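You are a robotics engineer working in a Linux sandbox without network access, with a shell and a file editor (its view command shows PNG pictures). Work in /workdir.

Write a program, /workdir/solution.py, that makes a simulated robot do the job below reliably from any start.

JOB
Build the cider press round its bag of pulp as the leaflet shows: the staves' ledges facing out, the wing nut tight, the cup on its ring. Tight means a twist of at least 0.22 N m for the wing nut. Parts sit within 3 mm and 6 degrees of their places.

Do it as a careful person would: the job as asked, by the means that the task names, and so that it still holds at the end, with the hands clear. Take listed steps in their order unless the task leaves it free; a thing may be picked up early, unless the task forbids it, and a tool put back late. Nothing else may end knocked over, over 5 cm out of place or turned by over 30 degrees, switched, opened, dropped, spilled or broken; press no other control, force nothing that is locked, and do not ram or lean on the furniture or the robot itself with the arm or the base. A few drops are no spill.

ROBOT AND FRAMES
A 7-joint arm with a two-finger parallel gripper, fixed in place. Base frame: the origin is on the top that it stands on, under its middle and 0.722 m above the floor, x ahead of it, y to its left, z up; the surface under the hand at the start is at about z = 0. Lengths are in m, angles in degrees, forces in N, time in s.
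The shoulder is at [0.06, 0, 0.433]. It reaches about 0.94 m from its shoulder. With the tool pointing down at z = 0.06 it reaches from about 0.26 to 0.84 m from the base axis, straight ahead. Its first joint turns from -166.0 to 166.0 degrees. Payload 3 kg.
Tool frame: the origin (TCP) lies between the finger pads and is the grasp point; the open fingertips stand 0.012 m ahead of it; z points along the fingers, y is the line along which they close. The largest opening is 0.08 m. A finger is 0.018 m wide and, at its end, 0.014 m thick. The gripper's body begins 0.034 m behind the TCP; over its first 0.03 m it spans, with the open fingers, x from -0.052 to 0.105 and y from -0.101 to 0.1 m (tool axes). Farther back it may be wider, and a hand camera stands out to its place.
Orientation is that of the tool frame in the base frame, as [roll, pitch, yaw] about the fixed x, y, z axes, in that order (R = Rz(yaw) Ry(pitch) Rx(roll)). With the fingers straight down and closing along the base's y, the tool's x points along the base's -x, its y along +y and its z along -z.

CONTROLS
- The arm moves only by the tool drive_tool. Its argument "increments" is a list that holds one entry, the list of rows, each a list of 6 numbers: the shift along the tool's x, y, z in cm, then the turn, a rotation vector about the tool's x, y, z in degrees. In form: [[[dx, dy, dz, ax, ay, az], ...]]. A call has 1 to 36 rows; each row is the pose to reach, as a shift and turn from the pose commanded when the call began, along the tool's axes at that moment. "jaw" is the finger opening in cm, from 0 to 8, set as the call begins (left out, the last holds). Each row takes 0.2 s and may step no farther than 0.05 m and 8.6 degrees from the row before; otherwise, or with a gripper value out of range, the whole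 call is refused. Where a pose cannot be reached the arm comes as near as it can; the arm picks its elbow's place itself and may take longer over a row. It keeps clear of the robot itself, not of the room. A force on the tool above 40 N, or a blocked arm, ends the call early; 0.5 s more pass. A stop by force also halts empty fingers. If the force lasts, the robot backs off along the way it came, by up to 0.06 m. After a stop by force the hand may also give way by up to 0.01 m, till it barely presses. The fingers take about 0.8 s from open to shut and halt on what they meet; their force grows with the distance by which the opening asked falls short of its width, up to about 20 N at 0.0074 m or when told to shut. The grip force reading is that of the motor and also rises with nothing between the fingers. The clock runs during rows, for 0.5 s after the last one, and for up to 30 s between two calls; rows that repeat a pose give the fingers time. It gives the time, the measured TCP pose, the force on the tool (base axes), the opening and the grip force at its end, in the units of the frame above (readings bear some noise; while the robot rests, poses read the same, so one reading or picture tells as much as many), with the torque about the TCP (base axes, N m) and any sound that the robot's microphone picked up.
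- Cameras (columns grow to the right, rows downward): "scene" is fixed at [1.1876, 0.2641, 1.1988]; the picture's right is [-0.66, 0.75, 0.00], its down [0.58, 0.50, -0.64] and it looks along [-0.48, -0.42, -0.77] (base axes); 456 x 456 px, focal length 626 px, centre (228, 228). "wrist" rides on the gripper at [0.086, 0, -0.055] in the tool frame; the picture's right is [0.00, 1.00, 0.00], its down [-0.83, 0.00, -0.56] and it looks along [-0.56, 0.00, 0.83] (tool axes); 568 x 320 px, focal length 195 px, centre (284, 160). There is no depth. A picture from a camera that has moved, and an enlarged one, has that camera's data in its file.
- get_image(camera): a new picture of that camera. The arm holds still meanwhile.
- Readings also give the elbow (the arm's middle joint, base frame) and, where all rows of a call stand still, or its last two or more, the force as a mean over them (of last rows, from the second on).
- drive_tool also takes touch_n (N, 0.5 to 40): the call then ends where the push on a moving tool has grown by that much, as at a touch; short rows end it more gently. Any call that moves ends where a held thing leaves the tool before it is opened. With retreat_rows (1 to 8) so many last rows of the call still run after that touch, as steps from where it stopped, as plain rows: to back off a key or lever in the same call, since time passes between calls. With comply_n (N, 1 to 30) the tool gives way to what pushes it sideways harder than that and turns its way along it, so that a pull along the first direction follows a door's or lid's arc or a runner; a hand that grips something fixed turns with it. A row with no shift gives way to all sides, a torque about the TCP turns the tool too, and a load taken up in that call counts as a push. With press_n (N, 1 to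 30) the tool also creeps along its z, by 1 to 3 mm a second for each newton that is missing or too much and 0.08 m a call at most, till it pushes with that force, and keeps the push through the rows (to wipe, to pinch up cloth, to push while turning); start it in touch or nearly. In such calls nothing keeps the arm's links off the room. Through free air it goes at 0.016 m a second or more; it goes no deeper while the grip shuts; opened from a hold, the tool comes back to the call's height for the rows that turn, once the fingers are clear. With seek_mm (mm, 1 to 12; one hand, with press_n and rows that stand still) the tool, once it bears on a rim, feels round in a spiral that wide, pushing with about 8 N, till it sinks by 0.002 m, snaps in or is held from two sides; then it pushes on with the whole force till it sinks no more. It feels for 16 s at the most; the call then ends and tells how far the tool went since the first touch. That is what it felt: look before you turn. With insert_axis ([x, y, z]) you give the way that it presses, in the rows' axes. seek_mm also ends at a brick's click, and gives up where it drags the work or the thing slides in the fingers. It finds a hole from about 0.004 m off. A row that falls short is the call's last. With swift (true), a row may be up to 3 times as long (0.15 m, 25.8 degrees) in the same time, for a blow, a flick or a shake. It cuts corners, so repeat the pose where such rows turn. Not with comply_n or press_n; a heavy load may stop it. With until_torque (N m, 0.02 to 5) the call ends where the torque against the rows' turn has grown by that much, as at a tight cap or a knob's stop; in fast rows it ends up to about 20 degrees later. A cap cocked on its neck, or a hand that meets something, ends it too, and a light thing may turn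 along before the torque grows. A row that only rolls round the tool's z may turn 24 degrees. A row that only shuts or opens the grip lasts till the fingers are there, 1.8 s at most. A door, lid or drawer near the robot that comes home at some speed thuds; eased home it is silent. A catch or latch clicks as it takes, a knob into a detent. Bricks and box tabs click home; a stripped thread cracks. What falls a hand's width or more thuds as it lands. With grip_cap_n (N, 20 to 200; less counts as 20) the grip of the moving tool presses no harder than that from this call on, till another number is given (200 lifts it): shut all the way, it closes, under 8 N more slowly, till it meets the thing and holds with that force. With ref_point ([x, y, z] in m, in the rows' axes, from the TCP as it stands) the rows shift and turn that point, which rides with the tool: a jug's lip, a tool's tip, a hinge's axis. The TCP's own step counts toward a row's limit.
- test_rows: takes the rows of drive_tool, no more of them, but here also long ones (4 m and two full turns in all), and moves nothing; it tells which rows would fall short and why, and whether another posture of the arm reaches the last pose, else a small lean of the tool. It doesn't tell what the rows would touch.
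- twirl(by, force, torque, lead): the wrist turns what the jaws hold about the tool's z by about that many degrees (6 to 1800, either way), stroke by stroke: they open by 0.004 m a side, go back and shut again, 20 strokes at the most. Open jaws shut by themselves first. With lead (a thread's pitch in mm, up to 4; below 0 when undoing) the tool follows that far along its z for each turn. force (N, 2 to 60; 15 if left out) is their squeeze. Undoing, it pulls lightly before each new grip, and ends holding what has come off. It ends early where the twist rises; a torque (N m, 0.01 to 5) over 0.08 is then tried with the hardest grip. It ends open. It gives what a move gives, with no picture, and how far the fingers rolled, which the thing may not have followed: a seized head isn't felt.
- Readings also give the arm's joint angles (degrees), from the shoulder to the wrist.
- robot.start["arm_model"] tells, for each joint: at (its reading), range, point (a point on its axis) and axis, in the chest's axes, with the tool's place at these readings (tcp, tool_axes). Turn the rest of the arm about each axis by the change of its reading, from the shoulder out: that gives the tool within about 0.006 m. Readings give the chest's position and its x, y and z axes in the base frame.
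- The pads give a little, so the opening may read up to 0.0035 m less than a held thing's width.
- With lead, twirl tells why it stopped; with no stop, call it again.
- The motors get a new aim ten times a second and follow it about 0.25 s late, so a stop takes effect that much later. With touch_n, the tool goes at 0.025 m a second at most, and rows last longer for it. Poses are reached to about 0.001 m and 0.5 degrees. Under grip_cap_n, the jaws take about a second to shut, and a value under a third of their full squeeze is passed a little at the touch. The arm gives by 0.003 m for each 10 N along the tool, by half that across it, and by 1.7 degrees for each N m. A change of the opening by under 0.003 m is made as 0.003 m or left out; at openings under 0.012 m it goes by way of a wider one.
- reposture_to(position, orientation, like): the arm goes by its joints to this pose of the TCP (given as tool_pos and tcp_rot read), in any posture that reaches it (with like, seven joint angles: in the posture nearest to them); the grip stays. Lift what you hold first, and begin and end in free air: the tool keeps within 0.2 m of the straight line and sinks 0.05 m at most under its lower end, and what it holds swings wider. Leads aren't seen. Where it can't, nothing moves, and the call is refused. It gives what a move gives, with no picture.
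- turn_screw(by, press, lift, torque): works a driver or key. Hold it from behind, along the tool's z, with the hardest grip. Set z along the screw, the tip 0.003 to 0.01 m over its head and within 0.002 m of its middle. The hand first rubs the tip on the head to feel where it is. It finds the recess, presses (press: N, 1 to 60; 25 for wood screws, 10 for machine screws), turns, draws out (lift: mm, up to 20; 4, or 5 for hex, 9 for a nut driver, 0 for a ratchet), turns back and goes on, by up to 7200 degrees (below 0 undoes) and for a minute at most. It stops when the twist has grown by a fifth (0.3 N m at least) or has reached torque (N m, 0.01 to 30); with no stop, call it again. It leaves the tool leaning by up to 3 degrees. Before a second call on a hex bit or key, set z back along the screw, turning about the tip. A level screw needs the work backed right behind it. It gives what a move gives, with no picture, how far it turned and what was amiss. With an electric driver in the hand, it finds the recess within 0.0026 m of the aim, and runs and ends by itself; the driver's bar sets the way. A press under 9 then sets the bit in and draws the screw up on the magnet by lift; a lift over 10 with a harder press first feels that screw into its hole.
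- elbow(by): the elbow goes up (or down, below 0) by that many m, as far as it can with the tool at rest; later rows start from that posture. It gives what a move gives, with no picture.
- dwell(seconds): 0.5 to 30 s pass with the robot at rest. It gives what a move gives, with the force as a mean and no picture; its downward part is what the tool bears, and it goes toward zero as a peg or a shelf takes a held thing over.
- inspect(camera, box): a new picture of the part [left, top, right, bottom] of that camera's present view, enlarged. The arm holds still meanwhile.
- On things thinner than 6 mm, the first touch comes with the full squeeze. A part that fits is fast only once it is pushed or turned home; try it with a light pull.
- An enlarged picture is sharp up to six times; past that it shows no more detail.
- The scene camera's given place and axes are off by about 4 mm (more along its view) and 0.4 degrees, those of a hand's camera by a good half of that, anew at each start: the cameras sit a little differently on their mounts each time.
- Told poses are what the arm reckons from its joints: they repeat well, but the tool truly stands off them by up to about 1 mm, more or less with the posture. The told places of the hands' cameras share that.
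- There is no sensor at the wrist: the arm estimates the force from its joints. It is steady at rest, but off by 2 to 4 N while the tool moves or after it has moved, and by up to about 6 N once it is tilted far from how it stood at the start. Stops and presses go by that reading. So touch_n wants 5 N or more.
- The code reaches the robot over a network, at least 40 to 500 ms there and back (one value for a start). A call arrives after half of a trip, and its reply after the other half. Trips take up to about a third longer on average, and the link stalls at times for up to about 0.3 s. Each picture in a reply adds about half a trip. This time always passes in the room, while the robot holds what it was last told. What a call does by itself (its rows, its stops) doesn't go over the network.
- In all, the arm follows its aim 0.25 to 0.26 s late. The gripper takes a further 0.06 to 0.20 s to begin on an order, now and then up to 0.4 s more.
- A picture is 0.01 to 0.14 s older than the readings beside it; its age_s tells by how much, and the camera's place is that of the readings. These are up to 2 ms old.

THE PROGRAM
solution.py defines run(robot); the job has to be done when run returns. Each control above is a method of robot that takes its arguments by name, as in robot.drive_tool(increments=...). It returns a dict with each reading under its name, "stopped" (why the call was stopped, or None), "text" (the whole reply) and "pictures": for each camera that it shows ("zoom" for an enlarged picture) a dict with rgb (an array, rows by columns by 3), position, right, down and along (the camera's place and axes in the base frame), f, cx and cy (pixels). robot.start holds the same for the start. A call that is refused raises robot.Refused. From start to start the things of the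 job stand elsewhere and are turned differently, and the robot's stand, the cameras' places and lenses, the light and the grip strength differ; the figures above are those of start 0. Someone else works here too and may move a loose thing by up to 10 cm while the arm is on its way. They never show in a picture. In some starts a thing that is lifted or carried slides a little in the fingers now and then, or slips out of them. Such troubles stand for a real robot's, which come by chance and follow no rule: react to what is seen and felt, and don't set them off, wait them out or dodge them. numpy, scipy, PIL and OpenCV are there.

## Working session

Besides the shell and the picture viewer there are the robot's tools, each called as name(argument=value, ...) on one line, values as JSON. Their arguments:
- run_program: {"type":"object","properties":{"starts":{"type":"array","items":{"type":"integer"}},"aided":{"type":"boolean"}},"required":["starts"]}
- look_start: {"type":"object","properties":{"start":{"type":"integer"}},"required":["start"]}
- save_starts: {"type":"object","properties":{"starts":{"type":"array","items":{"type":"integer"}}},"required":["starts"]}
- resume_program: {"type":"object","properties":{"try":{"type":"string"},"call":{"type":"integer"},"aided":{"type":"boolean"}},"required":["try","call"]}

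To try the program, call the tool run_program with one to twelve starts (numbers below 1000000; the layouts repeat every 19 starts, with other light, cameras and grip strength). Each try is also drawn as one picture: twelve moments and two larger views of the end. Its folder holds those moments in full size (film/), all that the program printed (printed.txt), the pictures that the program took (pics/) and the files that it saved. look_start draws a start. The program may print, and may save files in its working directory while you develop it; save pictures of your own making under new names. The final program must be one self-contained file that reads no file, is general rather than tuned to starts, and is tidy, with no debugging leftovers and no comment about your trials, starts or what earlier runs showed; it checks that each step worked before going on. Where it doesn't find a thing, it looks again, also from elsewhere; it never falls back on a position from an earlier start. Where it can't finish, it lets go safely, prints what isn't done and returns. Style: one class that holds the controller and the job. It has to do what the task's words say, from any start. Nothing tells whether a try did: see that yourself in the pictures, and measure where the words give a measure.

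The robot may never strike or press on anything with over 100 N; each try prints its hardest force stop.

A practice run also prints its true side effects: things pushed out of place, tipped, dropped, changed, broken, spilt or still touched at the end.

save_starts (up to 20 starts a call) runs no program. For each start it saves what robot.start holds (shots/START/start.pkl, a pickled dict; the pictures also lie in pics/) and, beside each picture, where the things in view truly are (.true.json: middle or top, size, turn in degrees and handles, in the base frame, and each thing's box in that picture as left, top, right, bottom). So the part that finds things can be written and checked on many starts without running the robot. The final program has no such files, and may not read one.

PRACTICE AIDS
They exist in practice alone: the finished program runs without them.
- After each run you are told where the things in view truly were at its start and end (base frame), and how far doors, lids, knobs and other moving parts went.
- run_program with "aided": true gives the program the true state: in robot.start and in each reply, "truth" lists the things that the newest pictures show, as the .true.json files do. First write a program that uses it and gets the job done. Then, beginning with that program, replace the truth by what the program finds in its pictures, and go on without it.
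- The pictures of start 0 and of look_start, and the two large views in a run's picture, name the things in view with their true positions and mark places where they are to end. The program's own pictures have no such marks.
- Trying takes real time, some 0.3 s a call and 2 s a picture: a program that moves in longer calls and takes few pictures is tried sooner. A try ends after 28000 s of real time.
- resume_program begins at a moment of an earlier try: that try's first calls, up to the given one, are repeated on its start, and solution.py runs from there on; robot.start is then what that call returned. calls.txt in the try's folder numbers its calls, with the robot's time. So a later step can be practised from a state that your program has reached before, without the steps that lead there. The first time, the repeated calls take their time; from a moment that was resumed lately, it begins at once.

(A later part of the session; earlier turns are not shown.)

```bash
cd /workdir; cat dev/p3_vision.py
```

```text
# ---------------------------------------------------------------- pictures and edge fitting

def leeway(across, up, tilt, yaw):
    """The twists (columns) by which a pose may be off: across and up in mm, tilt and yaw in degrees."""
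    return np.diag(np.r_[np.array([across, across, up]) * MM, np.radians([tilt, tilt, yaw])])


def leeway_in_hand(tool, origin, slide, swivel):
    """The same for a thing between the pads: it can slide along them and swivel between them."""
    axes = tool[:3, :3]
    turns = axes * np.radians([0.5, swivel, 1.0])
    return np.block([[axes * np.array([slide, 0.5, slide]) * MM, np.cross(turns.T, origin - tool[:3, 3]).T],
                     [np.zeros((3, 3)), turns]])


STEADY = leeway(0, 0, 0, 0)
JITTER = leeway(0.3, 0.3, 0.04, 0.04)


def make_view(picture, mount=None):
    """A picture with its camera; mount corrects the camera's told pose."""
    axes = Rotation.from_matrix(np.array([picture[k] for k in ("right", "down", "along")]).T)
    told = pose(picture["position"], axes.as_matrix())
    return Record(told=told, pose=told if mount is None else told @ mount, f=picture["f"],
                  centre=np.array([picture["cx"], picture["cy"]]) - 0.5,
                  size=np.array(picture["rgb"].shape[1::-1]), blockers=[], mask=None,
                  image=picture["rgb"].astype(np.float32))


def project(view, points):
    local = (points - view.pose[:3, 3]) @ view.pose[:3, :3]
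    return view.centre + view.f * local[..., :2] / np.maximum(local[..., 2:], 1e-3)


def in_frame(view, points, border=3):
    pixels = project(view, points)
    return ((pixels > border) & (pixels < view.size - 1 - border)).all(-1)


def sample(view, points, image=None):
    """Picture values at a two-dimensional array of points."""
    pixels = project(view, points).astype(np.float32)
    return cv2.remap(view.image if image is None else image, pixels, None, cv2.INTER_LINEAR,
                     borderMode=cv2.BORDER_REPLICATE)


def in_sight(view, points, others):
    seen = in_frame(view, points)
    for other in [*others, *view.blockers]:
        if seen.any():
            seen[seen] = ~hidden(other.shape, other.pose, view.pose[:3, 3], points[seen])
    return seen


def showing(shape, eye):
    """Which edge pieces are outlines or creases that face the eye (given in the shape's frame)."""
    face1, face2 = (np.sum(n * (shape.mid - eye), 1) < 0 for n in (shape.n1, shape.n2))
    return (face1 != face2) | (shape.sharp & face1)


def edge_profiles(view, thing, others, reach, steps=41):
    """For each visible edge piece, how edge-like the picture is within reach across it."""
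    shape, eye = thing.shape, view.pose[:3, 3]
    mid, half = carry(thing.pose, shape.mid), shape.half @ thing.pose[:3, :3].T
    across = np.cross(half, unit(mid - eye))
    keep = showing(shape, carry(inverse(thing.pose), eye)) & (np.linalg.norm(across, axis=1) > 0.4 * MM)
    keep[keep] = in_sight(view, mid[keep], [thing, *others])
    if not keep.any():
        return None
    mid = carry(thing.pose, (shape.mid + thing.bevel * shape.inward)[keep])
    half, length, across = half[keep], 2 * np.linalg.norm(across[keep], axis=1), unit(across[keep])
    pixel = np.median((mid - eye) @ view.pose[:3, 2]) / view.f
    offsets = np.linspace(-reach, reach, steps)
    step = offsets[1] - offsets[0]
    image = cv2.GaussianBlur(view.image, None, 0.6 * step / pixel) if step > pixel else view.image
    lines = mid[:, None] + offsets[:, None] * across[:, None]
    strip = np.mean([sample(view, lines + s * half[:, None], image) for s in np.linspace(-0.8, 0.8, 5)], 0)
    width = max(0.7 * pixel / step, 0.8)
    level = gaussian_filter1d(strip, 6 * width, axis=1, mode="nearest")
    level = 0.5 * level + 0.5 * level.mean(2, keepdims=True) + 12
    slope = np.linalg.norm(gaussian_filter1d(strip, width, axis=1, order=1, mode="nearest") / level, axis=2) * width
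    return Record(view=view, index=np.flatnonzero(keep), mid=mid, across=across, pixel=pixel, slope=slope,
                  strength=slope / (slope + 0.03), reach=reach, step=step, weight=np.minimum(length / (6 * MM), 1))


def edge_peaks(edges, most=4):
    """Offsets and strengths of the strongest edges found across each piece."""
    before, at, after = edges.slope[:, :-2], edges.slope[:, 1:-1], edges.slope[:, 2:]
    peak = (at >= before) & (at > after)
    fraction = 0.5 * (before - after) / np.minimum(before - 2 * at + after, -1e-9)
    offset = (np.arange(1, at.shape[1] + 1) + fraction * peak) * edges.step - edges.reach
    strength = edges.strength[:, 1:-1] * peak
    best = np.argsort(-strength, axis=1)[:, :most]
    return np.take_along_axis(offset, best, 1), np.take_along_axis(strength, best, 1)


def lever(edges, origin):
    """How a twist about the origin moves each edge piece across itself."""
    return np.c_[edges.across, np.cross(edges.mid - origin, edges.across)]


def search_pose(thing, views, others, spread, rng):
    """Moves the thing, within about its spread, to where its edges agree best."""
    corners = thing.shape.corners @ thing.pose[:3, :3].T
    swept = np.linalg.norm(spread[:3].T + np.cross(spread[3:].T, corners[:, None]), axis=2).max()
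    found = [e for e in (edge_profiles(v, thing, others, np.clip(2.6 * swept, 3 * MM, 25 * MM), 61) for v in views) if e]
    if not found:
        return
    levers = np.concatenate([lever(e, thing.pose[:3, 3]) for e in found]) @ spread / found[0].step
    merit = np.concatenate([(e.strength - gaussian_filter1d(e.strength, max(8, 3 * e.pixel / e.step), axis=1))
                            * e.weight[:, None] for e in found])
    merit[:, [0, -1]] = 0
    chosen = rng.permutation(len(merit))[:400]
    levers, merit, rows = levers[chosen], merit[chosen], np.arange(len(chosen))
    tries = np.r_[np.zeros((1, 6)), rng.normal(size=(2000, 6))]
    for blur in (2.5, 1.8, 1.2, 0.8, 0.6):
        columns = np.clip(np.rint(tries @ levers.T + 30), 0, 60).astype(int)
        score = gaussian_filter1d(merit, blur, axis=1)[rows, columns].mean(1)
        best = tries[np.argsort(0.001 * np.sum(tries ** 2, 1) - score)[:20]]
        tries = np.r_[best, np.repeat(best, 30, 0) + rng.normal(size=(600, 6)) * blur / 12]
    thing.pose = twisted(thing.pose, spread @ best[0])


def settle_poses(things, spreads, views, others, reach, mount_spread=STEADY, view_spread=STEADY):
    """Least-squares fit of the things' edges to the nearest ones in the pictures.

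    Each thing may move by about its spread, and its rounded edges may show a little inside its shape.
    The camera's common error (which is returned) and each picture's own are fitted too.
    """
    found, blocks = [], []
    for (i, thing), (k, view) in product(enumerate(things), enumerate(views)):
        e = edge_profiles(view, thing, [t for t in [*things, *others] if t is not thing], reach)
        if e:
            own = -lever(e, view.pose[:3, 3]) @ np.kron(np.eye(2), view.pose[:3, :3])
            shrink = np.sum(thing.shape.inward[e.index] @ thing.pose[:3, :3].T * e.across, 1)
            blocks.append(np.c_[own, np.kron(np.eye(len(things))[i], lever(e, thing.pose[:3, 3])),
                                np.kron(np.eye(len(views))[k], own), np.outer(shrink, np.eye(len(things))[i])])
            found.append(e)
    if not found:
        return np.zeros(6)
    scale = block_diag(mount_spread, *spreads, *[view_spread] * len(views), 0.2 * MM * np.eye(len(things)))
    levers = np.concatenate(blocks) @ scale
    offsets, strengths = (np.concatenate(p) for p in zip(*map(edge_peaks, found)))
    noise = np.concatenate([np.full(len(e.mid), 0.15 * MM + 0.3 * e.pixel) for e in found])
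    weight = np.concatenate([e.weight for e in found]) / (2 * noise) ** 2
    rows, x = np.arange(len(levers)), np.zeros(len(scale))
    for share in (0.5, 0.4, 0.3, 0.2, 0.15, 0.1):
        width = np.maximum(share * reach, 1.5 * noise)[:, None]
        likely = strengths ** 2 * np.exp(-0.5 * ((offsets - (levers @ x)[:, None]) / width) ** 2)
        best = likely.argmax(1)
        weighted = levers.T * weight * likely[rows, best]
        x = np.linalg.solve(weighted @ levers + np.eye(len(x)), weighted @ offsets[rows, best])
    changes = scale @ x
    for thing, twist, bevel in zip(things, changes[6:-len(things)].reshape(-1, 6), changes[-len(things):]):
        thing.pose, thing.bevel = twisted(thing.pose, twist), np.clip(thing.bevel + bevel, 0, 0.6 * MM)
    return changes[:6]


def edge_support(thing, views, others):
    """How well (0 to 1) the pictures, within their masks, bear out all of the thing's visible edges, and their count."""
    hits, seen = np.zeros((2, len(thing.shape.mid)))
    for view in views:
        pixel = np.linalg.norm(thing.pose[:3, 3] - view.pose[:3, 3]) / view.f
        e = edge_profiles(view, thing, others, 2 * MM + 2 * pixel, 21)
        if e:
            offset, strength = edge_peaks(e)
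            clear = np.minimum(2 * strength / (3 - 2 * strength), 1) ** 2
            weight = e.weight * (1 if view.mask is None else sample(view, e.mid[None], view.mask)[0] > 0.95)
            hits[e.index] += weight * (clear * np.exp(-0.5 * (offset / (0.5 * MM + 0.5 * e.pixel)) ** 2)).max(1)
            seen[e.index] += weight
    return (np.maximum(hits / (seen + 1e-9), 0.02) ** 0.2 @ seen / (seen.sum() + 1)) ** 5, seen.sum()


def refit(thing, views, others, spread, rng):
    """Fits the thing to the pictures that show it and notes how well they bear it out."""
    middle = carry(thing.pose, thing.shape.centre)
    views = sorted((v for v in views if in_frame(v, carry(thing.pose, thing.shape.marks)).mean() > 0.15),
                   key=lambda v: np.linalg.norm(v.pose[:3, 3] - middle) / v.f)[:7]
    others = [t for t in others if t is not thing]
    pixel = np.mean([np.linalg.norm(v.pose[:3, 3] - middle) / v.f for v in views] or [0])
    if np.abs(spread[:3]).max() > 1.6 * MM:
        search_pose(thing, views, others, spread, rng)
    for reach in (2 * MM + 1.5 * pixel, 1 * MM + pixel):
        settle_poses([thing], [spread], views, others, reach, view_spread=JITTER)
    thing.support, thing.evidence = edge_support(thing, views, others)
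    return thing
```

```bash
cd /workdir; cat dev/dbg.py | head -70; python3 - <<'EOF'
import glob,json,re,numpy as np,os
for d in sorted(glob.glob('/workdir/runs/053_start*'))+sorted(glob.glob('/workdir/runs/050_start*')):
    if not os.path.isdir(d): continue
    L=[l.split() for l in open(d+'/calls.txt')]
    dt=[float(b[1])-float(a[1]) for a,b in zip(L,L[1:]) if a[3]=='reposture_to' and b[3]=='inspect'][:20]
    fs=sorted(glob.glob(d+"/pics/*_zoom.json"),key=lambda f:int(os.path.basename(f).split('_')[0]))[:25]
    ag=[json.load(open(f)).get('age_s') for f in fs]
    m=re.search(r'\nstand (.*?)\n',open(d+'/log.txt').read(),re.S)
    print(d[-12:], 'dt %.2f'%np.mean(dt), 'age %.3f..%.3f'%(min(ag),max(ag)), m.group(1)[-100:] if m else None)
EOF
```

```text
import pickle, os, time, warnings
warnings.filterwarnings('ignore',message='Gimbal')
np.set_printoptions(suppress=True, linewidth=200, legacy='1.25')
def _r(x):
    if isinstance(x,(np.ndarray,float,np.floating)): return np.round(x,4 if np.abs(x).max(initial=0)<0.1 else 2)
    if isinstance(x,(list,tuple)): return [_r(y) for y in x]
    return x
import builtins,sys
_live=os.path.basename(os.getcwd())[:3].isdigit()
_out=open('log.txt','w') if _live else sys.stdout
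def print(*a,**k):
    if _live and 'file' not in k: builtins.print(*a,file=_out,flush=True)
    builtins.print(*a,**k)
def log(*a):
    builtins.print(*[str(_r(x)).replace('the force on the tool changed by as much as was asked; the commanded pose now lies on the row\'s line, as far along as the tool got','TOUCH') for x in a],file=_out,flush=True)
def show(T):
    return '%s%s'%((T[:3,3]*1000).round(1),Rotation.from_matrix(T[:3,:3]).as_euler('xyz',degrees=True).round(1))
_n=[0]
def log_view(tag,view,things,others):
    if not os.path.basename(os.getcwd())[:3].isdigit(): return
    _n[0]+=1; log('   [view %d]'%_n[0])
    cv2.imwrite('v%03d.png'%_n[0],view.image[...,::-1].astype(np.uint8))
    pickle.dump(dict(tag=tag,view={k:v for k,v in vars(view).items() if k not in('image','blockers','mask')},things=[(t.name,t.pose) for t in things],
        others=[(t.name,t.pose) for t in others if not any(t is x for x in things)],blockers=[b.shape.high[1] for b in view.blockers]),open('v%03d.pk'%_n[0],'wb'))
_k=[0]
def log_state(job):
    _k[0]+=1
    log('## state',_k[0],'time',job.reply['time'],'cpu %.0f'%time.process_time())
    pickle.dump(dict(mount=job.mount,footing=job.footing,things=[(t.name,t.pose,[i for i,s in enumerate(LEAFLET) if s is t.seat]) for t in job.things],time=job.reply['time'],
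        held=[i for i,t in enumerate(job.things) if t is job.held],hold=job.hold,grip=job.grip,start=dict(arm_model=job.robot.start['arm_model'],pictures=job.robot.start['pictures'])),open('state%02d.pk'%_k[0],'wb'))
def log_swing(job,joints):
    d=np.abs(job.joints-joints).max()
    if d>3: log('   swing off',d,job.joints.round(),joints.round(),job.stopped)
def log_views(tag,views,things,others):
    for v in views[:4]: log_view(tag,v,things,others)
def log_likeness(fits,views):
    if len(views)<3 and views[0].f>400: log('    likeness',[round(t.support,2) for t in fits])
def log_stop(job):
    if job.stopped and 'changed by as much' not in job.stopped and 'torque grew' not in job.stopped: log('  STOP',job.reply['time'],job.stopped,job.width,job.force)
def log_move(job,m,seat):
    if hasattr(m,'fetch'): log('== %.0f'%job.reply['time'],'RAKE',show(m.thing.pose),'to',show(m.end),'hoop',[show(a) for a in m.fetch.drop.way],'grip',show(m.fetch.grip.pose),m.fetch.drop.joints.round(),job.caution,'cpu %.0f'%time.process_time())
    elif not m.goal: log('== %.0f'%job.reply['time'],seat.name,'DRAG',show(m.thing.pose),'to',show(m.tools[-1]),m.opening,m.joints[1].round(),job.caution)
    else: log('== %.0f'%job.reply['time'],seat.name,'seat' if m.goal.seat else 'stage',show(m.thing.pose),'grip',show(m.grip.pose),m.pick.joints[1].round(),m.drop.joints[1].round(),job.caution,'cpu %.0f'%time.process_time())
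def log_truth(job,tag=''):
    if 'truth' not in job.robot.start: return
    T=job.robot.get_image(camera='scene')['truth']+job.robot.get_image(camera='wrist')['truth']
    log('  truth',tag,sorted({(t['name'][-7:],*np.round(1000*np.array(t['centre'])).astype(int).tolist(),t.get('yaw')) for t in T if not tag or tag in t['name']},key=str))

def log_trace(e):
    import traceback
    if type(e) not in (InterruptedError,LookupError): print('TRACE',traceback.format_exc())
053_start157 dt 0.45 age 0.082..0.113 [0.8] []
053_start158 dt 0.17 age 0.014..0.046 [0.74] []
053_start159 dt 0.25 age 0.014..0.047 [0.74] []
053_start160 dt 0.11 age 0.021..0.052 [0.8] []
053_start161 dt 0.16 age 0.015..0.046 [0.71] []
053_start162 dt 0.10 age 0.012..0.043 [0.75] []
053_start163 dt 0.09 age 0.023..0.052 [0.81] []
053_start164 dt 0.19 age 0.016..0.048 [0.8] []
053_start165 dt 0.08 age 0.020..0.050 [0.79] []
053_start166 dt 0.11 age 0.103..0.136 [0.74] []
053_start167 dt 0.29 age 0.104..0.132 [0.81] []
053_start168 dt 0.26 age 0.027..0.053 [0.79] []
050_start145 dt 0.17 age 0.104..0.133 [0.77] []
050_start146 dt 0.06 age 0.065..0.097 ], [0.0, False], [0.0, False], [0.0, False], [0.0, False], [0.0, False], [0.0, False], [0.0, False]]
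050_start147 dt 0.26 age 0.017..0.049 [0.2, True], [0.21, True], [0.1, False], [0.09, False], [0.06, False], [0.07, False], [0.09, False]]
050_start148 dt 0.36 age 0.015..0.046 [0.72] []
050_start149 dt 0.08 age 0.016..0.047 [0.77] []
050_start150 dt 0.37 age 0.080..0.113 [0.82] []
050_start151 dt 0.17 age 0.024..0.056 [0.79] []
050_start152 dt 0.40 age 0.019..0.051 [0.83] []
050_start153 dt 0.17 age 0.021..0.050 [0.8] []
050_start154 dt 0.27 age 0.015..0.048 [0.77] []
050_start155 dt 0.25 age 0.104..0.136 [0.73] []
050_start156 dt 0.18 age 0.016..0.045 [0.78] []
```

```bash
cd /workdir; export OMP_NUM_THREADS=1 OPENBLAS_NUM_THREADS=1; grep -h -A1 -E '^(mat|stand) [0-9\[]' runs/053_start160/log.txt | cut -c1-220 | head; cat dev/t_cal2.py; cat dev/p2_arm.py | head -50
```

```text
mat 17 [0.39 0.35 0.  ] 89.85 [0.74, 2828.89] [-0.0007  0.0022 -0.0002  0.0049  0.0087 -0.0018]
stand [0.8] []
hoop [0.72] []
--
stand [299.4 375.5   9.6][  0.1   0.1 -90.2] [0.53, 1811.41] [-0.0004  0.0007 -0.0011  0.0042  0.0103 -0.003 ]
   swing off 3.06 [ 62.   8.  14. 150.  63.  28. -36.] [ 65.   8.  11. 150.  63.  28. -36.] None
import sys; sys.path.insert(0,'/workdir/dev')
from t_cal import *
from t_views import getview
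for r in sys.argv[1:]:
    job,V,N=prepared(r); S=[leeway(2, 0, 0, 0.2), leeway(3, 2, 1, 1)]; job.calibrate([job.mat,job.stand],S,V+N,(5,3,2,1.5)); rep(r,job,V,N)
    for v in N:
        t=refit(make_thing('stand',job.stand.pose),[v],job.others(job.stand),leeway(4,3,1,1),job.random); refit(t,[v],job.others(job.stand),leeway(1,1,.5,.5),job.random)
        e=twist_between(job.stand.pose,t.pose); c=v.pose[:3,:3]
        print('  ',show(v.tool),'%.2f'%t.support,(e*1000).round(1),'cam',(e[:3]@c*1000).round(1),(e[3:]@c*1000).round(1))
    for v in V:
        t=make_thing('mat',job.mat.pose); p=v.pose.copy()
        x=settle_poses([t],[leeway(0,0,0,0)],[v],job.others(job.mat),.005,leeway(3,3,.3,.3)); v.pose=p@twisted(np.eye(4),x); x+=settle_poses([t],[leeway(0,0,0,0)],[v],job.others(job.mat),.002,leeway(1,1,.1,.1)); v.pose=p
        print('   V',show(v.tool),(x*1000).round(1),'%.2f'%edge_support(job.mat,[v],job.others(job.mat))[0])


# ---------------------------------------------------------------- the arm's kinematics

SHOULDER = np.array([0.06, 0.0, 0.433])
UPPER_ARM, FOREARM, ELBOW_OFFSET = 0.316, 0.384, 0.0825
LINKS = [pose(SHOULDER), turn(X, -90), turn(X, 90) @ shift(z=UPPER_ARM),
         turn(X, 90) @ shift(ELBOW_OFFSET), turn(X, -90) @ shift(-ELBOW_OFFSET, 0, FOREARM),
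         turn(X, 90), turn(X, 90) @ shift(0.088)]
FLANGE = shift(z=0.207)
READING_SIGN = np.array([1, 1, 1, -1, 1, -1, 1])
READING_ZERO = np.array([0, 0, 0, 0, 0, 180, 180])

# Balls that cover the arm: link, centre in the link's frame (mm), radius (mm).
ARM_BALLS = [(0, 0, 70, 0, 60), (0, 0, -70, 0, 60), (2, 0, 0, -190, 60), (2, 0, 0, -110, 60), (2, 82, 60, 0, 62),
             (3, 0, 0, 60, 62), (3, -82, 80, 0, 62), (4, 0, 0, -220, 60), (4, 0, 50, -160, 55),
             (4, 0, 80, -100, 42), (4, 0, 82, -45, 45), (4, 0, 78, 0, 54), (5, 0, 0, -5, 54), (5, 45, 10, 0, 50),
             *[(6, 0, 0, z, 48) for z in (-42, -10, 22, 54, 86)]]
BALL_LINK = np.array([ball[0] for ball in ARM_BALLS])
BALL_PLACE = np.array([[*ball[1:4], 1000] for ball in ARM_BALLS]) * MM
BALL_SIZE = np.array([ball[4] for ball in ARM_BALLS]) * MM


def spin(radians):
    t = np.zeros(np.shape(radians) + (4, 4))
    t[..., 0, 0] = t[..., 1, 1] = np.cos(radians)
    t[..., 1, 0] = np.sin(radians)
    t[..., 0, 1] = -t[..., 1, 0]
    t[..., 2, 2] = t[..., 3, 3] = 1
    return t


def link_poses(joints):
    """Poses of the seven links and of the tool for joint readings (..., 7)."""
    q = np.radians(np.asarray(joints) * READING_SIGN + READING_ZERO)
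    t, frames = np.eye(4), []
    for k, link in enumerate(LINKS):
        t = t @ link @ spin(q[..., k])
        frames.append(t)
    return np.stack([*frames, t @ FLANGE], -3)


def arm_balls(frames):
    return np.einsum("...kij,kj->...ki", frames[..., BALL_LINK, :3, :], BALL_PLACE)


def solve_arm(tool, rolls):
    """Joint readings (roll, 4 branches, 7) that put the tool there; NaN where none do."""
    q7 = np.radians(rolls + READING_ZERO[6])
    wrist = tool @ inverse(FLANGE) @ spin(-q7) @ inverse(LINKS[6])
```

```bash
cd /workdir; grep -E '^(==|  stand moved|  stand wide|  in seat|  ring|  final)' runs/053_start160/log.txt | cut -c1-150 | sed -n '1,40p'
```

```text
== 95 stave seat [136.1 781.    9. ][  0.    0.  142.3] grip [ 7.  0. 90.][180.   0.   0.] [ 96.  80. -27.  42.  30.  63. 114.] [-30.  39.  69. 151. -
  stand moved [ 0.11 -0.98 -1.28 -0.44 -0.92  0.25] support 0.87 341.34
  stand moved [-0.11  0.27  0.07  0.11  0.05  1.54] support 0.87 293.35
  stand moved [-0.34  0.1  -0.01 -0.01  0.    1.04] support 0.87 295.28
  stand moved [ 0.12  0.08 -0.13 -0.05  0.16 -0.98] support 0.86 301.28
  stand moved [ 0.16 -0.15  0.3   0.01 -0.12  0.15] support 0.87 294.92
  stand moved [ 0.03 -0.32 -0.37 -0.06  0.06  0.57] support 0.87 317.21
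  in seat [60.3  0.4 66.5][ 0.1 -0.2 -0.1] [0.64, 0.39, 0.68] 42.15
== 152 stave seat [459.6 619.4   9. ][  0.    0.  -97.5] grip [ 8.5  0.  72. ][180.  10.   0.] [ 53.  59.   4.  84.   3.  28. -30.] [  38.   24.   10.
  stand moved [-0.48 -2.02  1.17 -2.31  0.71 -1.52] support 0.82 376.51
  stand moved [-0.5   1.18  0.14 -0.8  -0.27 -0.87] support 0.8 322.66
  stand moved [-0.1   0.17  0.26  0.42 -0.07  0.08] support 0.8 321.08
  stand moved [ 0.73 -1.3  -0.33  0.18  0.39  0.18] support 0.81 358.21
  in seat [-0.1 60.9 66.2][-0.5 -0.3 89.2] [0.6, 0.42, 0.6] 41.71
== 197 stave seat [141.1 672.5   9. ][  0.    0.  107.4] grip [ 8.5  0.  72. ][180.  10.   0.] [  65.   63.   26.   78.  -33.   57. -186.] [  47.   27
  stand wide 0.41 [0.84, 0.84, 0.85, 0.54, 0.58]
  stand moved [  4.27   2.74  -0.17   3.8  -13.87   6.75] support 0.85 316.89
  stand moved [-1.7  -0.3   0.04 -0.74 12.65 -6.03] support 0.85 271.2
  stand moved [-0.12  0.18 -0.1   0.03  0.03 -1.4 ] support 0.84 271.33
  stand moved [-0.05 -0.06  0.29 -0.07  0.32  0.87] support 0.85 269.37
  stand moved [-0.    0.1  -0.17  0.06 -0.29 -0.27] support 0.85 271.69
  stand moved [-0.04 -0.32 -0.07 -0.06  0.12  0.57] support 0.87 270.77
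  stand moved [ 1.05 -0.11 -0.18 -0.02  0.22 -1.5 ] support 0.84 299.93
  in seat [-60.5  -0.7  65.6][  -0.2   -0.1 -179.9] [0.64, 0.54, 0.67] 41.14
== 252 stave seat [418.4 543.6   9. ][  0.   0. -49.] grip [ 1.5  0.  90. ][180.   0.   0.] [ 54.  47.   3. 100.  -4.  32. -72.] [  3.  25.  52. 149. 
  stand wide 0.57 [0.85, 0.86, 0.85, 0.4, 0.42]
  stand moved [-1.11  2.27 -1.1   0.59 -3.54  3.27] support 0.86 392.61
  stand moved [-0.87 -0.3   0.87 -0.35  3.94  4.57] support 0.87 323.29
  stand moved [ 0.19  0.05 -0.33 -0.31  0.33 -3.4 ] support 0.85 371.93
  in seat [  0.3 -61.3  67.3][ -0.1  -0.  -89.9] [0.61, 0.34, 0.63] 41.98
== 301 stave seat [330.2 568.4   9. ][  0.    0.  107.7] grip [10.  0. 72.][180.  10.   0.] [  35.   60.   37.   93.  -51.   54. -192.] [ -4.  27.  41
  stand wide 0.39 [0.78, 0.78, 0.78, 0.38, 0.41]
  stand moved [-2.28 -4.87 -0.1  -8.76  0.04  0.03] support 0.78 290.15
  stand moved [-0.54  1.87  0.86  7.72  0.7  -1.3 ] support 0.81 271.77
  stand moved [0.   0.18 0.05 0.17 0.08 0.18] support 0.8 271.26
  stand moved [ 0.02 -0.08 -0.06 -0.11  0.02 -0.36] support 0.81 269.56
  stand moved [ 0.33 -1.46 -0.46  0.2  -0.1   1.15] support 0.8 290.22
  in seat [42.3 42.7 66.1][-0.5  0.1 44.6] [0.7, 0.53, 0.7] 42.3
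== 351 stave stage [205.4 813.4   9. ][ 0.   0.  31.5] grip [-2.  0. 90.][-180.   30. -180.] [ 83.  75.  -0.  52. -37.  39.  78.] [  94.   52.    3.  
== 398 stave seat [-15.3 571.5   0. ][  0.    0.  -90.7] grip [11.5  0.  72. ][180.  10.   0.] [100.  42.  -2. 125.  -3.   4.  12.] [  58.   28.   -3.
```

```bash
cd /workdir; export OMP_NUM_THREADS=1 OPENBLAS_NUM_THREADS=1; cat dev/t_views.py | head -30; cat dev/t_run1.py | head -20; timeout 300 python3 -u dev/t_cal2.py 053_start160 2>&1 | cut -c1-170
```

```text
"""t_views.py run cols scale n1 n2 ... -> pics/views.png"""
import sys; sys.path.insert(0,'/workdir/dev')
from devlib import *
G=load(*ALL); globals().update(G)
def getview(run,n):
    d=pickle.load(open('%s/v%03d.pk'%(run,n),'rb')); v=Record(**d['view']); v.mask=None; v.image=cv2.imread('%s/v%03d.png'%(run,n))[...,::-1].astype(np.float32)
    v.blockers=[Record(shape=finger_shape(round(2*(b*1000-27.5))),pose=v.tool) for b in d['blockers']]
    return v,[make_thing(*t) for t in d['things']],[make_thing(*t) for t in d['others']],d['tag']
if __name__=='__main__':
    run=glob.glob('runs/%s*'%sys.argv[1])[0]; ims=[]
    for n in sys.argv[4:]:
        v,T,O,tag=getview(run,abs(int(n))); im=overlay(G,v,T if int(n)>0 else [],T+O,float(sys.argv[3])); cv2.putText(im,n+' '+tag,(4,16),0,.55,(0,255,255),1); ims.append(im)
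    grid(ims,int(sys.argv[2]),'pics/views.png')
"""t_run1.py RUNDIR : first-survey detection again, from the run's own pictures"""
import sys; sys.path.insert(0,'/workdir/dev')
from t_state import *
def runviews(R,mount):
    V=[]
    for f in sorted(glob.glob(R+'/pics/*_zoom.json'),key=lambda f:int(os.path.basename(f).split('_')[0])):
        d=json.load(open(f))
        if V and abs(d['f']-V[0].f)>1: break
        d['rgb']=cv2.imread(f[:-4]+'png')[...,::-1]; v=make_view(d,mount); v.tool=v.told@inverse(CAMERA); v.blockers=[Record(shape=finger_shape(80),pose=v.tool)]; V.append(v)
    return V
if __name__=='__main__':
  for run in sys.argv[1:]:
    job=getjob(run,1); R=glob.glob('/workdir/runs/%s*'%run)[0]; V=runviews(R,pickle.load(open(R+'/state01.pk','rb'))['mount']); t=time.time()
    F=find_parts({k:v[0] for k,v in PARTS.items()},V,job.table_cells(),job.things[:2],job.mat,job.random)
    print(run,len(V),'%.0fs'%(time.time()-t),[show(t.pose) for t in F if t.name=='block'])
053_start160   stand 0.53 mat 0.72 [-0.4  0.7 -1.1  4.2 10.3 -3. ] [299.4 375.5   9.5][  0.1   0.1 -90.2]
   [480.6 314.6 321.1][-148.   -30.5  103.6] 0.90 [ 0.1 -2.  -1.7 -7.6 -2.8  2.7] cam [-0.1  1.7  1.9] [-8.4 -1.6  1.1]
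   [362.  516.  342.7][-149.3  -10.4  160.4] 0.89 [ 2.2 -0.4 -0.7 -1.8 -8.9  0.4] cam [0.5 1.9 1.3] [-8.1 -1.2  3.9]
   [194.  489.1 342.3][-148.9  -10.9 -133.6] 0.87 [ 1.4  0.8 -0.2 -0.1 -2.9  0.5] cam [-0.5  1.2  1. ] [-1.7 -2.4 -0.4]
   [360.1 233.2 347. ][ 150.4   -6.7 -154.2] 0.87 [-4.4 -0.   0.1 -4.8  4.6  6.4] cam [ 1.5 -4.  -1.1] [ 8.4 -1.2 -3.5]
   V [ 349.8 -138.1  371.3][179.7 -19.1 143.1] [ 0.9 -1.2  0.3 -5.6 -1.  -0.6] 0.71
   V [ 292.4 -361.9  371.6][179.9 -19.1  83.4] [ 0.4 -0.1  0.  -0.2  0.6  0.5] 0.85
   V [ 491.  -363.9  372.3][-180.   -19.    83.3] [-0.4 -0.  -0.  -0.4 -0.7 -0.2] 0.85
   V [ 492.6 -163.3  371.7][179.9 -19.   83.1] [ 0.2 -0.6  0.5 -2.5 -2.8  1.9] 0.81
   V [491.8  36.8 371.7][180.  -19.   83.4] [ 0.4  0.  -1.1  1.3 -2.8  0.9] 0.59
   V [362.5  92.3 371.2][-179.9  -19.1  173.1] [-0.2  0.5  0.8 -0.2  1.1 -0.2] 0.82
   V [550.8 262.6 371.4][-179.8  -19.1  143.3] [ 0.5  0.7  0.3  1.3 -1.1 -0.6] 0.83
   V [724.7 241.5 371.4][-179.9  -19.   113. ] [-0.2 -0.1  1.1  0.8 -0.1 -2. ] 0.83
   V [724.4 441.4 371.1][-179.9  -18.8  113.2] [-0.6 -2.2  0.3  2.6  1.7 -3.5] 0.53
   V [562.8 492.6 371.3][179.9 -18.9 173.3] [-0.7  0.6  2.7  2.8  3.1 -2.4] 0.61
   V [517.8 621.4 378.8][168.4 -13.3 176.5] [-0.5  0.6  1.9  1.  -2.4 -0.5] 0.52
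   V [357.8 525.1 371.9][ 179.8  -18.8 -157. ] [-1.2  1.4  2.6  0.6  4.4  1.1] 0.47
   V [363.  292.2 371.2][179.8 -18.8 173.1] [ 1.2  0.4  0.6 -0.3 -1.5  2.2] 0.60
   V [157.5 325.2 371.2][ 179.9  -18.8 -156.7] [ 1.8  0.7 -1.6 -0.6 -3.8  5. ] 0.55
   V [158.  524.8 371.4][ 180.   -18.9 -156.8] [ 0.9  0.6 -1.9  1.1 -1.5  2.7] 0.71
   V [162.5 692.4 371.6][-179.8  -19.   173. ] [-0.2  0.8  1.   0.4 -1.6 -1.8] 0.64
   V [351.8 661.2 371.7][179.9 -19.1 143. ] [ 1.   1.6  0.6  5.4 -2.2 -1.3] 0.73
```

```bash
cd /workdir; n=$(grep -n 'slide' runs/053_start160/log.txt | head -1 | cut -d: -f1); grep -n '^== .* cup' runs/053_start160/log.txt | cut -c1-200; n=$(grep -n '^== .* \(cup\|slide\)' runs/053_start160/log.txt | tail -1 | cut -d: -f1); sed -n "$n,+60p" runs/053_start160/log.txt | cut -c1-170
```

```text
669:== 1013 cup seat [ 252.4 -102.9    9. ][ 0.   0.  93.3] grip [ 0.  0. 26.][180. -40.  60.] [-106.   70.   51.  145.  -74.   74.   48.] [ 18.  39.  12. 132.  34.  43.  18.] 1.0 cpu 235
== 1557 slide [ 0.  0. 26.][-180.   40. -160.] 0.06 [  15.   24.    7.  145.   68.   40. -162.]
  confirm cup [352.8 257.1  28.4][  0.3   0.1 100. ] moved [0.0039, 0.7] support 0.87 61.78
   [view 286]
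  confirm cup [353.  257.6  28.3][ 0.3  0.1 95.8] moved [0.0005, 4.18] support 0.87 119.78
   [view 287]
  feel None short [-0.12 -0.18 -0.32] force [ 2.4 -0.1 -1.2]
  feel None short [-0.18  0.06  0.43] force [ 2.7 -0.1 -0.6]
  stand wide 0.56 [0.71, 0.7, 0.71, 0.62, 0.39]
  stand moved [-6.11  1.31  0.74 -0.08  6.06 14.63] support 0.71 242.85
   [view 288]
   [view 289]
  ring [ 0.39 -0.5   0.6 ] 0.78 35.09
  in seat [117.9   3.5  18.5][  -1.4   -0.7 -174.8] [0.46] 63.65
  feel None short [0.68 0.39 0.53] force [ 2.  -0.6 -0.3]
  feel None short [0.7  0.51 0.41] force [ 4.9 -1.4 -0.2]
  stand moved [-0.17  0.5  -1.14  0.4  -6.33 -1.02] support 0.71 255.27
   [view 290]
   [view 291]
  ring [ 0.1  -0.29  0.79] 0.76 35.39
  in seat [116.2   0.4  18.5][  -1.8   -0.8 -174.9] [0.48] 63.53
## state 16 time 1593.3 cpu 268
  final hoop [  0.    4.  149.3][ -0.3   0.6 178. ] [0.0039, 2.09] 0.62 401.97
  final half plate [  0.7   0.4 144.4][-1.6  0.3  1.9] [0.0024, 2.56] 0.55 111.39
  final half plate [ -0.4   4.2 147.2][ -0.6  -0.9 178.4] [0.0049, 1.93] 0.52 104.44
  final wing nut [  0.2   2.  206.2][  0.2   0.8 -93.5] [0.001, 0.84] 0.59 180.19
  final cup [116.6   2.1  20.2][  -1.4    0.3 -173.5] [0.0021, 1.45] 0.63 117.68
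  final disc [  1.7   2.8 193.8][-0.2 -0.1 58.9] [0.0032, 0.22] 0.63 99.45
  final block [  1.1  19.9 173.7][-0.4  1.1 -2.8] [0.0024, 3.07] 0.68 100.34
  final block [ -0.3 -15.2 173.8][ -2.4  -0.4 178.1] [0.0024, 3.13] 0.64 100.39
  final stave [60.8 -0.4 69.5][ 0.3 -0.  -0. ] [0.0029, 0.3] 0.65 74.58
  final stave [-47.6  44.8  65.7][ -0.7   0.2 134.6] [0.0055, 0.81] 0.53 121.96
  final stave [ 44.5 -40.9  65.9][  1.7  -0.3 -45.1] [0.0012, 1.7] 0.69 102.27
  final stave [-44.4 -38.7  66.3][  -0.    -0.1 -135.8] [0.0045, 0.8] 0.58 112.57
  final stave [45.5 45.5 68.6][-1.  -0.4 44.8] [0.004, 1.08] 0.63 102.65
  final stave [ 3.6 61.8 63.3][-0.9 -0.7 89.9] [0.0032, 1.14] 0.64 93.94
  final stave [-59.2   2.5  64.9][  0.5  -0.2 179.2] [0.0035, 0.98] 0.55 88.21
  final stave [  3.4 -58.5  68.8][  0.3  -0.  -89.6] [0.0044, 0.5] 0.59 106.6
   [view 292]
   [view 293]
   [view 294]
   [view 295]
hoop [] []
  search hoop 4 [['[299.8 372.1 158.7][  0.   -0.3 -91.4]', 0.52]]
   [view 296]
   [view 297]
   [view 298]
   [view 299]
   swing off 4.46 [ 55. -14. -13. 141.  17.  57. -49.] [ 59. -15. -17. 142.  15.  57. -48.] None
hoop [] []
  close look hoop 4 [['[301.6 371.1 159.3][ -0.2  -1.  -91.3]', 0.62], ['[298.2 363.8 141.4][ 23.    1.6 165.6]', 0.38]]
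   [view 300]
   [view 301]
   [view 302]
   [view 303]
    round hoop [0.3  0.37 0.16] [0.0012, 0.69] 0.59 361.72
half plate [] [[0.27, False], [0.08, False], [0.1, False]]
  search half plate 4 [['[304.5 371.1 157. ][-0.6 -1.  88.8]', 0.52], ['[399.  382.7  64.8][-172.5   27.1 -175.6]', 0.46], ['[399.7 401.9  58.2][-103.    37.9 -101.1]', 0
   [view 304]
   [view 305]
   [view 306]
   [view 307]
```

```bash
cd /workdir; export OMP_NUM_THREADS=1 OPENBLAS_NUM_THREADS=1; grep -n 'SURE' dev/p5_find.py | head -2; cat > dev/t_wide.py <<'EOF'
import sys; sys.path.insert(0,'/workdir/dev')
from t_views import *
rng=np.random.default_rng(0)
for run in sorted(glob.glob('runs/%s*'%sys.argv[1])):
    if not os.path.isdir(run): continue
    tot=low=0
    for f in sorted(glob.glob(run+'/v*.pk')):
        d=pickle.load(open(f,'rb'))
        if d['tag']!='seat': continue
        n=int(f[-6:-3]); v,T,O,tag=getview(run,n); t=T[0]; tot+=1
        refit(t,[v],O,leeway(.3,.3,.2,.3),rng)
        if t.support<SURE:
            low+=1; w=refit(make_thing(t.name,t.pose),[v],O,leeway(4,2,.7,2),rng)
            if w.support>t.support+.06:
                st=next(o for o in O if o.name=='stand').pose
                print(run[-8:],n,t.name,'%.2f %.2f'%(t.support,w.support),show(inverse(st)@t.pose),show(inverse(st)@w.pose))
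    print(run[-8:],tot,low)
EOF
timeout 550 python3 -u dev/t_wide.py 053_start | cut -c1-170
```

```text
9:CERTAIN, SURE, LIKELY, POSSIBLE = 0.7, 0.6, 0.42, 0.3
171:    shape, middle, margin = SHAPES["pedestal"], middle_of(thing), 0.012 * (thing.support < SURE)
start157 41 1
start158 40 0
start159 15 stave 0.43 0.49 [61.5 -0.5 66.6][-0.3  0.2 -0.3] [59.2  0.7 64.1][ 0.1 -0.2 -0.5]
start159 41 2
start160 289 cup 0.53 0.88 [118.7   3.3  19.1][  -1.3   -0.7 -174.8] [119.    1.4  18.5][   0.     0.3 -172.9]
start160 291 cup 0.48 0.89 [116.5   0.5  19.3][  -1.9   -0.8 -175. ] [118.3  -2.5  19.3][   0.4    0.2 -173.7]
start160 48 2
start161 38 0
start162 41 0
start163 41 0
start164 41 0
start165 39 0
start166 42 4
start167 41 0
start168 41 0
```

```bash
cd /workdir; grep -nE '^(==|  in seat|Setback|  STOP|    wound|    nudged|    lag|  squeezed|  final (half|block|disc))' runs/053_start164/log.txt | cut -c1-135 | sed -n '/half plate s/,$p' | head -90
```

```text
408:== 729 half plate seat [ 242.7 -176.7    9. ][  0.    0.  -26.6] grip [26. 20. 30.][180.  20.  90.] [ 16.  49. -23. 141. 146.  -2. 
441:  in seat [ -0.1  -0.2 146.7][-0.4 -0.3  0. ] [0.82, 0.82] 48.29
443:== 792 half plate stage [217.5 101.9   9. ][  0.   0. -90.] grip [26. 28. 28.][180.  10.  90.] [   9.   41.   -0.  146. -153.   -4.
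465:== 849 half plate seat [ 80.1 545.8   0. ][   0.     0.  -179.7] grip [ 26. -20.  33.][180. -20.  90.] [91. 53. -0. 99.  0. 48.  0.
489:  in seat [ -0.3   1.4 146.6][  -0.2   -0.9 -179.9] [0.87, 0.87] 64.2
495:  in seat [ -0.5  -0.1 147.4][  -0.2   -1.  -179.8] [0.86] 64.22
497:== 901 block seat [329.9  82.4   9. ][   0.     0.  -107.6] grip [20.  0. 18.][180.  10.   0.] [ -35.   46.   22.  145. -145.   10.
504:Setback: a part was not where it had been.
515:== 939 block seat [284.7  57.2   9. ][ 0.   0.  70.4] grip [20.  0. 18.][-180.    0. -180.] [   1.   40.    5.  145. -149.    6.   
544:  in seat [  0.2  20.6 174. ][ -0.    0.6 179.9] [0.85, 0.84, 0.64, 0.65, 0.66, 0.7, 0.5, 0.38] 35.74
546:== 991 block DRAG [167.7 181.3   9. ][   0.    0. -128.] to [157.9 262.5  70.5][ 145.4   -9.  -165. ] 0.08 [ -42.   66.   33.  155.
554:Setback: the fingers did not come down on a block as they should.
563:== 1061 block DRAG [167.9 180.6   9. ][ 0.   0.  52.2] to [161.8 201.7  66.1][ 151.9  -17.  -159.3] 0.08 [ -13.   54.   26.  150. -
573:== 1119 block DRAG [166.7 152.1   9. ][-0.  0. 52.] to [173.5 172.2  51.8][ 163.6  -16.2 -169.5] 0.04 [  -0.   48.   23.  146. -152
584:== 1166 block DRAG [165.9 123.6   9. ][-0.  0. 52.] to [185.2 150.3  65.5][ 152.8  -14.4 -172.6] 0.08 [ -17.   48.   38.  153.  154
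594:Setback: the hand did not get where it was to go: None.
604:== 1232 block DRAG [171.5 106.    9. ][-0.   0.  51.5] to [247.2  57.5  67.3][ 147.5  -30.4 -164.2] 0.08 [-14.  37.  36. 164.  54. 
610:  STOP 1266.0 stopped in row 26: the force on the tool passed its limit at 45 N (the readings are from after the stop); the command
621:== 1282 block DRAG [158.3 108.9   9. ][ 0.   0.  54.4] to [215.4  86.3  46.4][173.8 -15.5 177.9] 0.04 [   3.   44.   17.  151. -143
630:Setback: the hand did not get where it was to go: None.
641:== 1364 block DRAG [200.7  36.1   9. ][ 0.   0.  53.9] to [337.3  17.4  44.2][177.8  15.4  19. ] 0.04 [ 21.  41.   3. 150. 148.  -5
652:== 1414 block seat [318.2  35.7   9. ][ 0.   0.  53.1] grip [20.  0. 18.][180.  10.   0.] [ 22.  45.   3. 134. 145. -12.   6.] [ -3
682:  in seat [ -0.2 -20.1 173.3][  0.   -0.7 179.9] [0.83, 0.83, 0.37, 0.41, 0.46, 0.77, 0.52, 0.49] 32.86
687:  in seat [  0.3  20.  173.1][  0.1   0.5 179.9] [0.82, 0.62, 0.48, 0.53, 0.77, 0.72, 0.57, 0.57] 42.43
691:  in seat [ -0.1 -20.  173.3][  0.2  -0.7 179.9] [0.81, 0.66, 0.57, 0.54, 0.8, 0.75, 0.59, 0.57] 42.08
697:  squeezed 0.0569 [-1.  -3.2  0.6] 0.3
701:  in seat [  0.6  19.3 172.8][ -0.6   1.1 179.9] [0.83, 0.83, 0.49, 0.54, 0.81, 0.61, 0.48, 0.56] 43.35
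705:  in seat [ -0.  -18.5 173.4][  0.3  -0.6 179.6] [0.66, 0.86, 0.62, 0.54, 0.72, 0.67, 0.49, 0.55] 39.75
706:== 1473 disc seat [401.4  22.9   9. ][ 0.  0. 90.] grip [ 0.  0. 15.][180.  10.  60.] [ 52.  48. -26. 139. 130.  13. -66.] [133. -3
733:  in seat [ -0.   -0.1 194.5][-0.2 -0.1 20.1] [0.73, 0.73] 40.43
735:== 1526 cup seat [247.3 -80.    9. ][ 0.   0.  90.6] grip [ 0.  0. 26.][180. -40.  60.] [ 60.  76. -53. 147.  80.  83. -48.] [ 12. 
766:  in seat [117.2  55.   18.5][   0.    -0.1 -179.9] [0.87, 0.88] 51.92
767:== 1588 wing nut seat [364.4 -94.5   9. ][  0.    0.  -96.8] grip [ 0.  0. 20.][180.   0.   0.] [ -21.   42.   -5.  133. -144.   -6
809:    wound False [-0.9 -9.2 -3.7] [ 1.29  0.29 -0.04] 96.3 0.0285
813:  in seat [  0.2  -0.  214.7][  0.1  -0.1 -89. ] [0.8, 0.27] 76.73
817:  in seat [ -0.1   0.5 214.7][  0.1   0.1 -88.9] [0.86, 0.86, 0.44, 0.4, 0.41, 0.43, 0.37, 0.39, 0.4, 0.33, 0.37, 0.86] 78.26
818:    lag 0.0809 False 0 0
820:    wound False [-1.1  6.2 -2.5] [-0.25 -0.08  0.06] 98.2 0.0285
825:  in seat [ -0.2   0.7 213.9][ 0.1 -0.1 91.2] [0.82, 0.44, 0.37, 0.49, 0.51, 0.35, 0.31, 0.36, 0.43, 0.44, 0.41, 0.83] 69.83
826:    lag -0.56 False 0 0
828:    wound False [ 1.5  5.6 -1.1] [-0.57  0.01  0.08] 98.9 0.0285
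833:  in seat [ -0.3   0.4 213. ][ -0.2   0.1 -88.4] [0.82, 0.42, 0.4, 0.47, 0.5, 0.32, 0.29, 0.36, 0.41, 0.39, 0.4, 0.82] 71.11
834:    lag -0.18 False 0 0
836:    wound False [-4.2 -4.5  9.3] [0.6  0.11 0.13] 98.7 0.0285
841:  in seat [ -0.2   0.6 212.1][ 0.  -0.1 92. ] [0.82, 0.82, 0.42, 0.48, 0.49, 0.34, 0.31, 0.35, 0.38, 0.38, 0.42, 0.82] 70.57
842:    lag -0.12 False 0 0
844:    wound False [ 1.7  6.4 -3.2] [-0.36 -0.15  0.05] 99.6 0.0285
849:  in seat [ -0.1   0.6 211.3][  0.2   0.1 -88.8] [0.83, 0.42, 0.43, 0.48, 0.49, 0.36, 0.3, 0.32, 0.42, 0.4, 0.44, 0.82] 69.87
850:    lag -0.34 False 0 0
852:    wound False [ 1.3 -7.9  1.6] [ 0.99  0.49 -0.05] 98.8 0.0285
857:  in seat [ -0.1   0.7 210.5][-0.  -0.1 91.2] [0.82, 0.42, 0.42, 0.49, 0.51, 0.35, 0.32, 0.36, 0.41, 0.36, 0.44, 0.82] 69.82
858:    lag -0.31 False 0 0
860:    wound False [ 3.2 -6.5  3.3] [ 0.87  0.28 -0.03] 98.5 0.0285
865:  in seat [ -0.2   0.8 209.6][  0.    0.1 -88.1] [0.82, 0.82, 0.38, 0.49, 0.36, 0.33, 0.31, 0.33, 0.39, 0.38, 0.44, 0.82] 71.11
866:    lag 0.0468 False 0 0
868:    wound False [-1.6 -0.9  4.6] [0.54 0.11 0.11] 99.0 0.0283
873:  in seat [ -0.1   0.6 208.7][-0.2 -0.2 91.4] [0.82, 0.44, 0.4, 0.48, 0.42, 0.34, 0.38, 0.37, 0.39, 0.39, 0.4, 0.82] 69.93
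874:    lag -0.3 False 0 0
876:    wound False [ 3.1 -6.1 -0.7] [0.53 0.26 0.1 ] 99.0 0.0285
881:  in seat [ -0.1   0.7 208. ][  0.3   0.2 -88.1] [0.82, 0.83, 0.43, 0.48, 0.47, 0.35, 0.36, 0.36, 0.39, 0.43, 0.39, 0.82] 69.89
882:    lag -0.25 False 0 0
884:    wound False [ 0.4 -3.1  2.9] [0.03 0.35 0.  ] 99.6 0.0283
889:  in seat [ -0.    0.6 207.1][-0.1 -0.1 91.6] [0.82, 0.45, 0.43, 0.5, 0.47, 0.37, 0.38, 0.39, 0.38, 0.45, 0.39, 0.83] 69.3
890:    lag 0.23 True 0 0
892:    nudged [0.48 0.71 0.15] 0.0285
897:  in seat [ -0.2   0.3 206.9][-0.1  0.2 55.5] [0.77, 0.77, 0.3, 0.35, 0.37, 0.48, 0.49, 0.32, 0.3, 0.39, 0.39, 0.41] 62.8
898:    lag -0.15 True 0 0
900:    nudged [0.01 0.4  0.12] 0.0285
905:  in seat [ -0.1   0.2 206.4][-0.2 -0.  19.3] [0.8, 0.79, 0.42, 0.28, 0.29, 0.33, 0.33, 0.37, 0.45, 0.43, 0.32, 0.8] 73.61
906:    lag -0.0726 True 0 0
908:    nudged [0.35 0.24 0.05] 0.0285
913:  in seat [ -0.2   0.4 206.2][  0.1  -0.2 -16.7] [0.75, 0.75, 0.28, 0.3, 0.29, 0.35, 0.28, 0.25, 0.28, 0.39, 0.5, 0.75] 68.58
914:    lag 0.33 True 0 0
916:    nudged [0.96 0.5  0.15] 0.0285
921:  in seat [ -0.2   0.3 206.4][ -0.1  -0.3 -53.4] [0.75, 0.47, 0.43, 0.33, 0.36, 0.43, 0.43, 0.41, 0.35, 0.3, 0.29, 0.75] 63.43
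922:    lag -0.43 True 0 0
924:    nudged [0.99 0.02 0.29] 0.0285
929:  in seat [ -0.2   0.6 206.2][  0.1   0.1 -89.5] [0.82, 0.44, 0.46, 0.5, 0.47, 0.36, 0.38, 0.37, 0.41, 0.38, 0.4, 0.82] 65.96
930:    lag 0.0778 True 0 0
932:    nudged [-0.15 -0.14  0.17] 0.0285
937:  in seat [ -0.3   0.3 206. ][   0.2   -0.1 -125.6] [0.74, 0.74, 0.31, 0.34, 0.37, 0.51, 0.5, 0.32, 0.31, 0.34, 0.38, 0.74] 58.04
938:    lag 0.12 True 0 0
940:    nudged [0.29 0.35 0.06] 0.0285
945:  in seat [ -0.1   0.1 205.6][   0.2    0.1 -161.6] [0.77, 0.77, 0.45, 0.28, 0.22, 0.29, 0.29, 0.37, 0.45, 0.45, 0.29, 0.77] 66.72
946:    lag 0.27 True 0 0
948:    nudged [0.97 0.37 0.2 ] 0.0285
953:  in seat [ -0.2   0.2 205.3][  0.1   0.3 162.7] [0.78, 0.78, 0.29, 0.3, 0.29, 0.32, 0.23, 0.24, 0.25, 0.38, 0.42, 0.78] 68.63
954:    lag 0.0334 True 0 0
956:    nudged [0.72 0.15 0.71] 0.0295
961:  in seat [ -0.1   0.5 205.6][  0.2   0.1 137.4] [0.75, 0.75, 0.33, 0.34, 0.33, 0.33, 0.34, 0.36, 0.31, 0.29, 0.33, 0.38] 54.34
```

```bash
cd /workdir; export OMP_NUM_THREADS=1 OPENBLAS_NUM_THREADS=1; cat > dev/t_stack.py <<'EOF'
import sys; sys.path.insert(0,'/workdir/dev')
from t_views import *
rng=np.random.default_rng(0)
run=glob.glob('runs/%s*'%sys.argv[1])[0]; last={}
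for n in range(int(sys.argv[2]),int(sys.argv[3])):
    if not os.path.exists('%s/v%03d.pk'%(run,n)): break
    v,T,O,tag=getview(run,n)
    if tag!='stand': continue
    st=T[0].pose; A=[t for t in O if t.name in('half plate','block','disc') and gap(t.pose,st)[0]<.25 and t.pose[2,3]>.12]; out=[]
    for k,t in enumerate(A):
        if k in last: t.pose=st@last[k]
    for k,t in enumerate(A):
        refit(t,[v],O+T,leeway(1.7,.5,.5,2),rng); p=inverse(st)@t.pose
        if t.evidence>10 and t.support>.5: last[k]=p
        out.append('%s %4.1f %5.1f %5.1f y%5.1f(%.1f)'%(t.name[0],*(p[:3,3]*1000),(bearing(p[:3,0])+90)%180-90,t.support))
    print(n,' | '.join(out))
EOF
sed -n '706,1010p' runs/053_start164/log.txt | grep -E '^(==|   \[view|    (wound|nudged))' | awk '/view/{v=$2} !/view/{print v, substr($0,1,60)}' | tr -d ']' | awk '{printf "%s %s %s %s; ", $1,$2,$3,$4}'; echo; grep -E '  final' runs/053_start164/log.txt | head -8 | cut -c1-100
```

```text
== 1473 disc seat; 215 == 1526 cup; 226 == 1588 wing; 239 wound False [-0.9; 243 wound False [-1.1; 245 wound False [; 247 wound False [-4.2; 249 wound False [; 251 wound False [; 253 wound False [; 255 wound False [-1.6; 257 wound False [; 259 wound False [; 261 nudged [0.48 0.71; 263 nudged [0.01 0.4; 265 nudged [0.35 0.24; 267 nudged [0.96 0.5; 269 nudged [0.99 0.02; 271 nudged [-0.15 -0.14; 273 nudged [0.29 0.35; 275 nudged [0.97 0.37; 277 nudged [0.72 0.15; 279 == 1998 slide; 
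  final hoop [  0.8   0.3 149.3][-0.2 -0.1  0.6] [0.0008, 0.68] 0.82 374.6
  final half plate [ -0.6  -0.5 146. ][   0.1   -0.2 -179.4] [0.001, 0.63] 0.81 86.59
  final half plate [  2.8   2.3 145.9][-0.1 -0.2  3. ] [0.0047, 3.02] 0.73 92.7
  final wing nut [ -0.    0.  205.3][  0.4   0.  140. ] [0.0005, 0.42] 0.83 207.7
  final cup [118.1  -0.3  18.2][  -0.1    0.4 -176.3] [0.001, 0.39] 0.88 142.01
  final disc [  1.    0.9 193.4][ 0.1  0.1 21.1] [0.0014, 0.15] 0.84 102.13
  final block [  1.9 -17.5 173.5][   1.4   -0.1 -174.6] [0.0021, 5.56] 0.88 88.11
  final block [ -0.8  20.3 173.4][  -0.5   -0.4 -175.4] [0.0023, 4.59] 0.86 84.92
```

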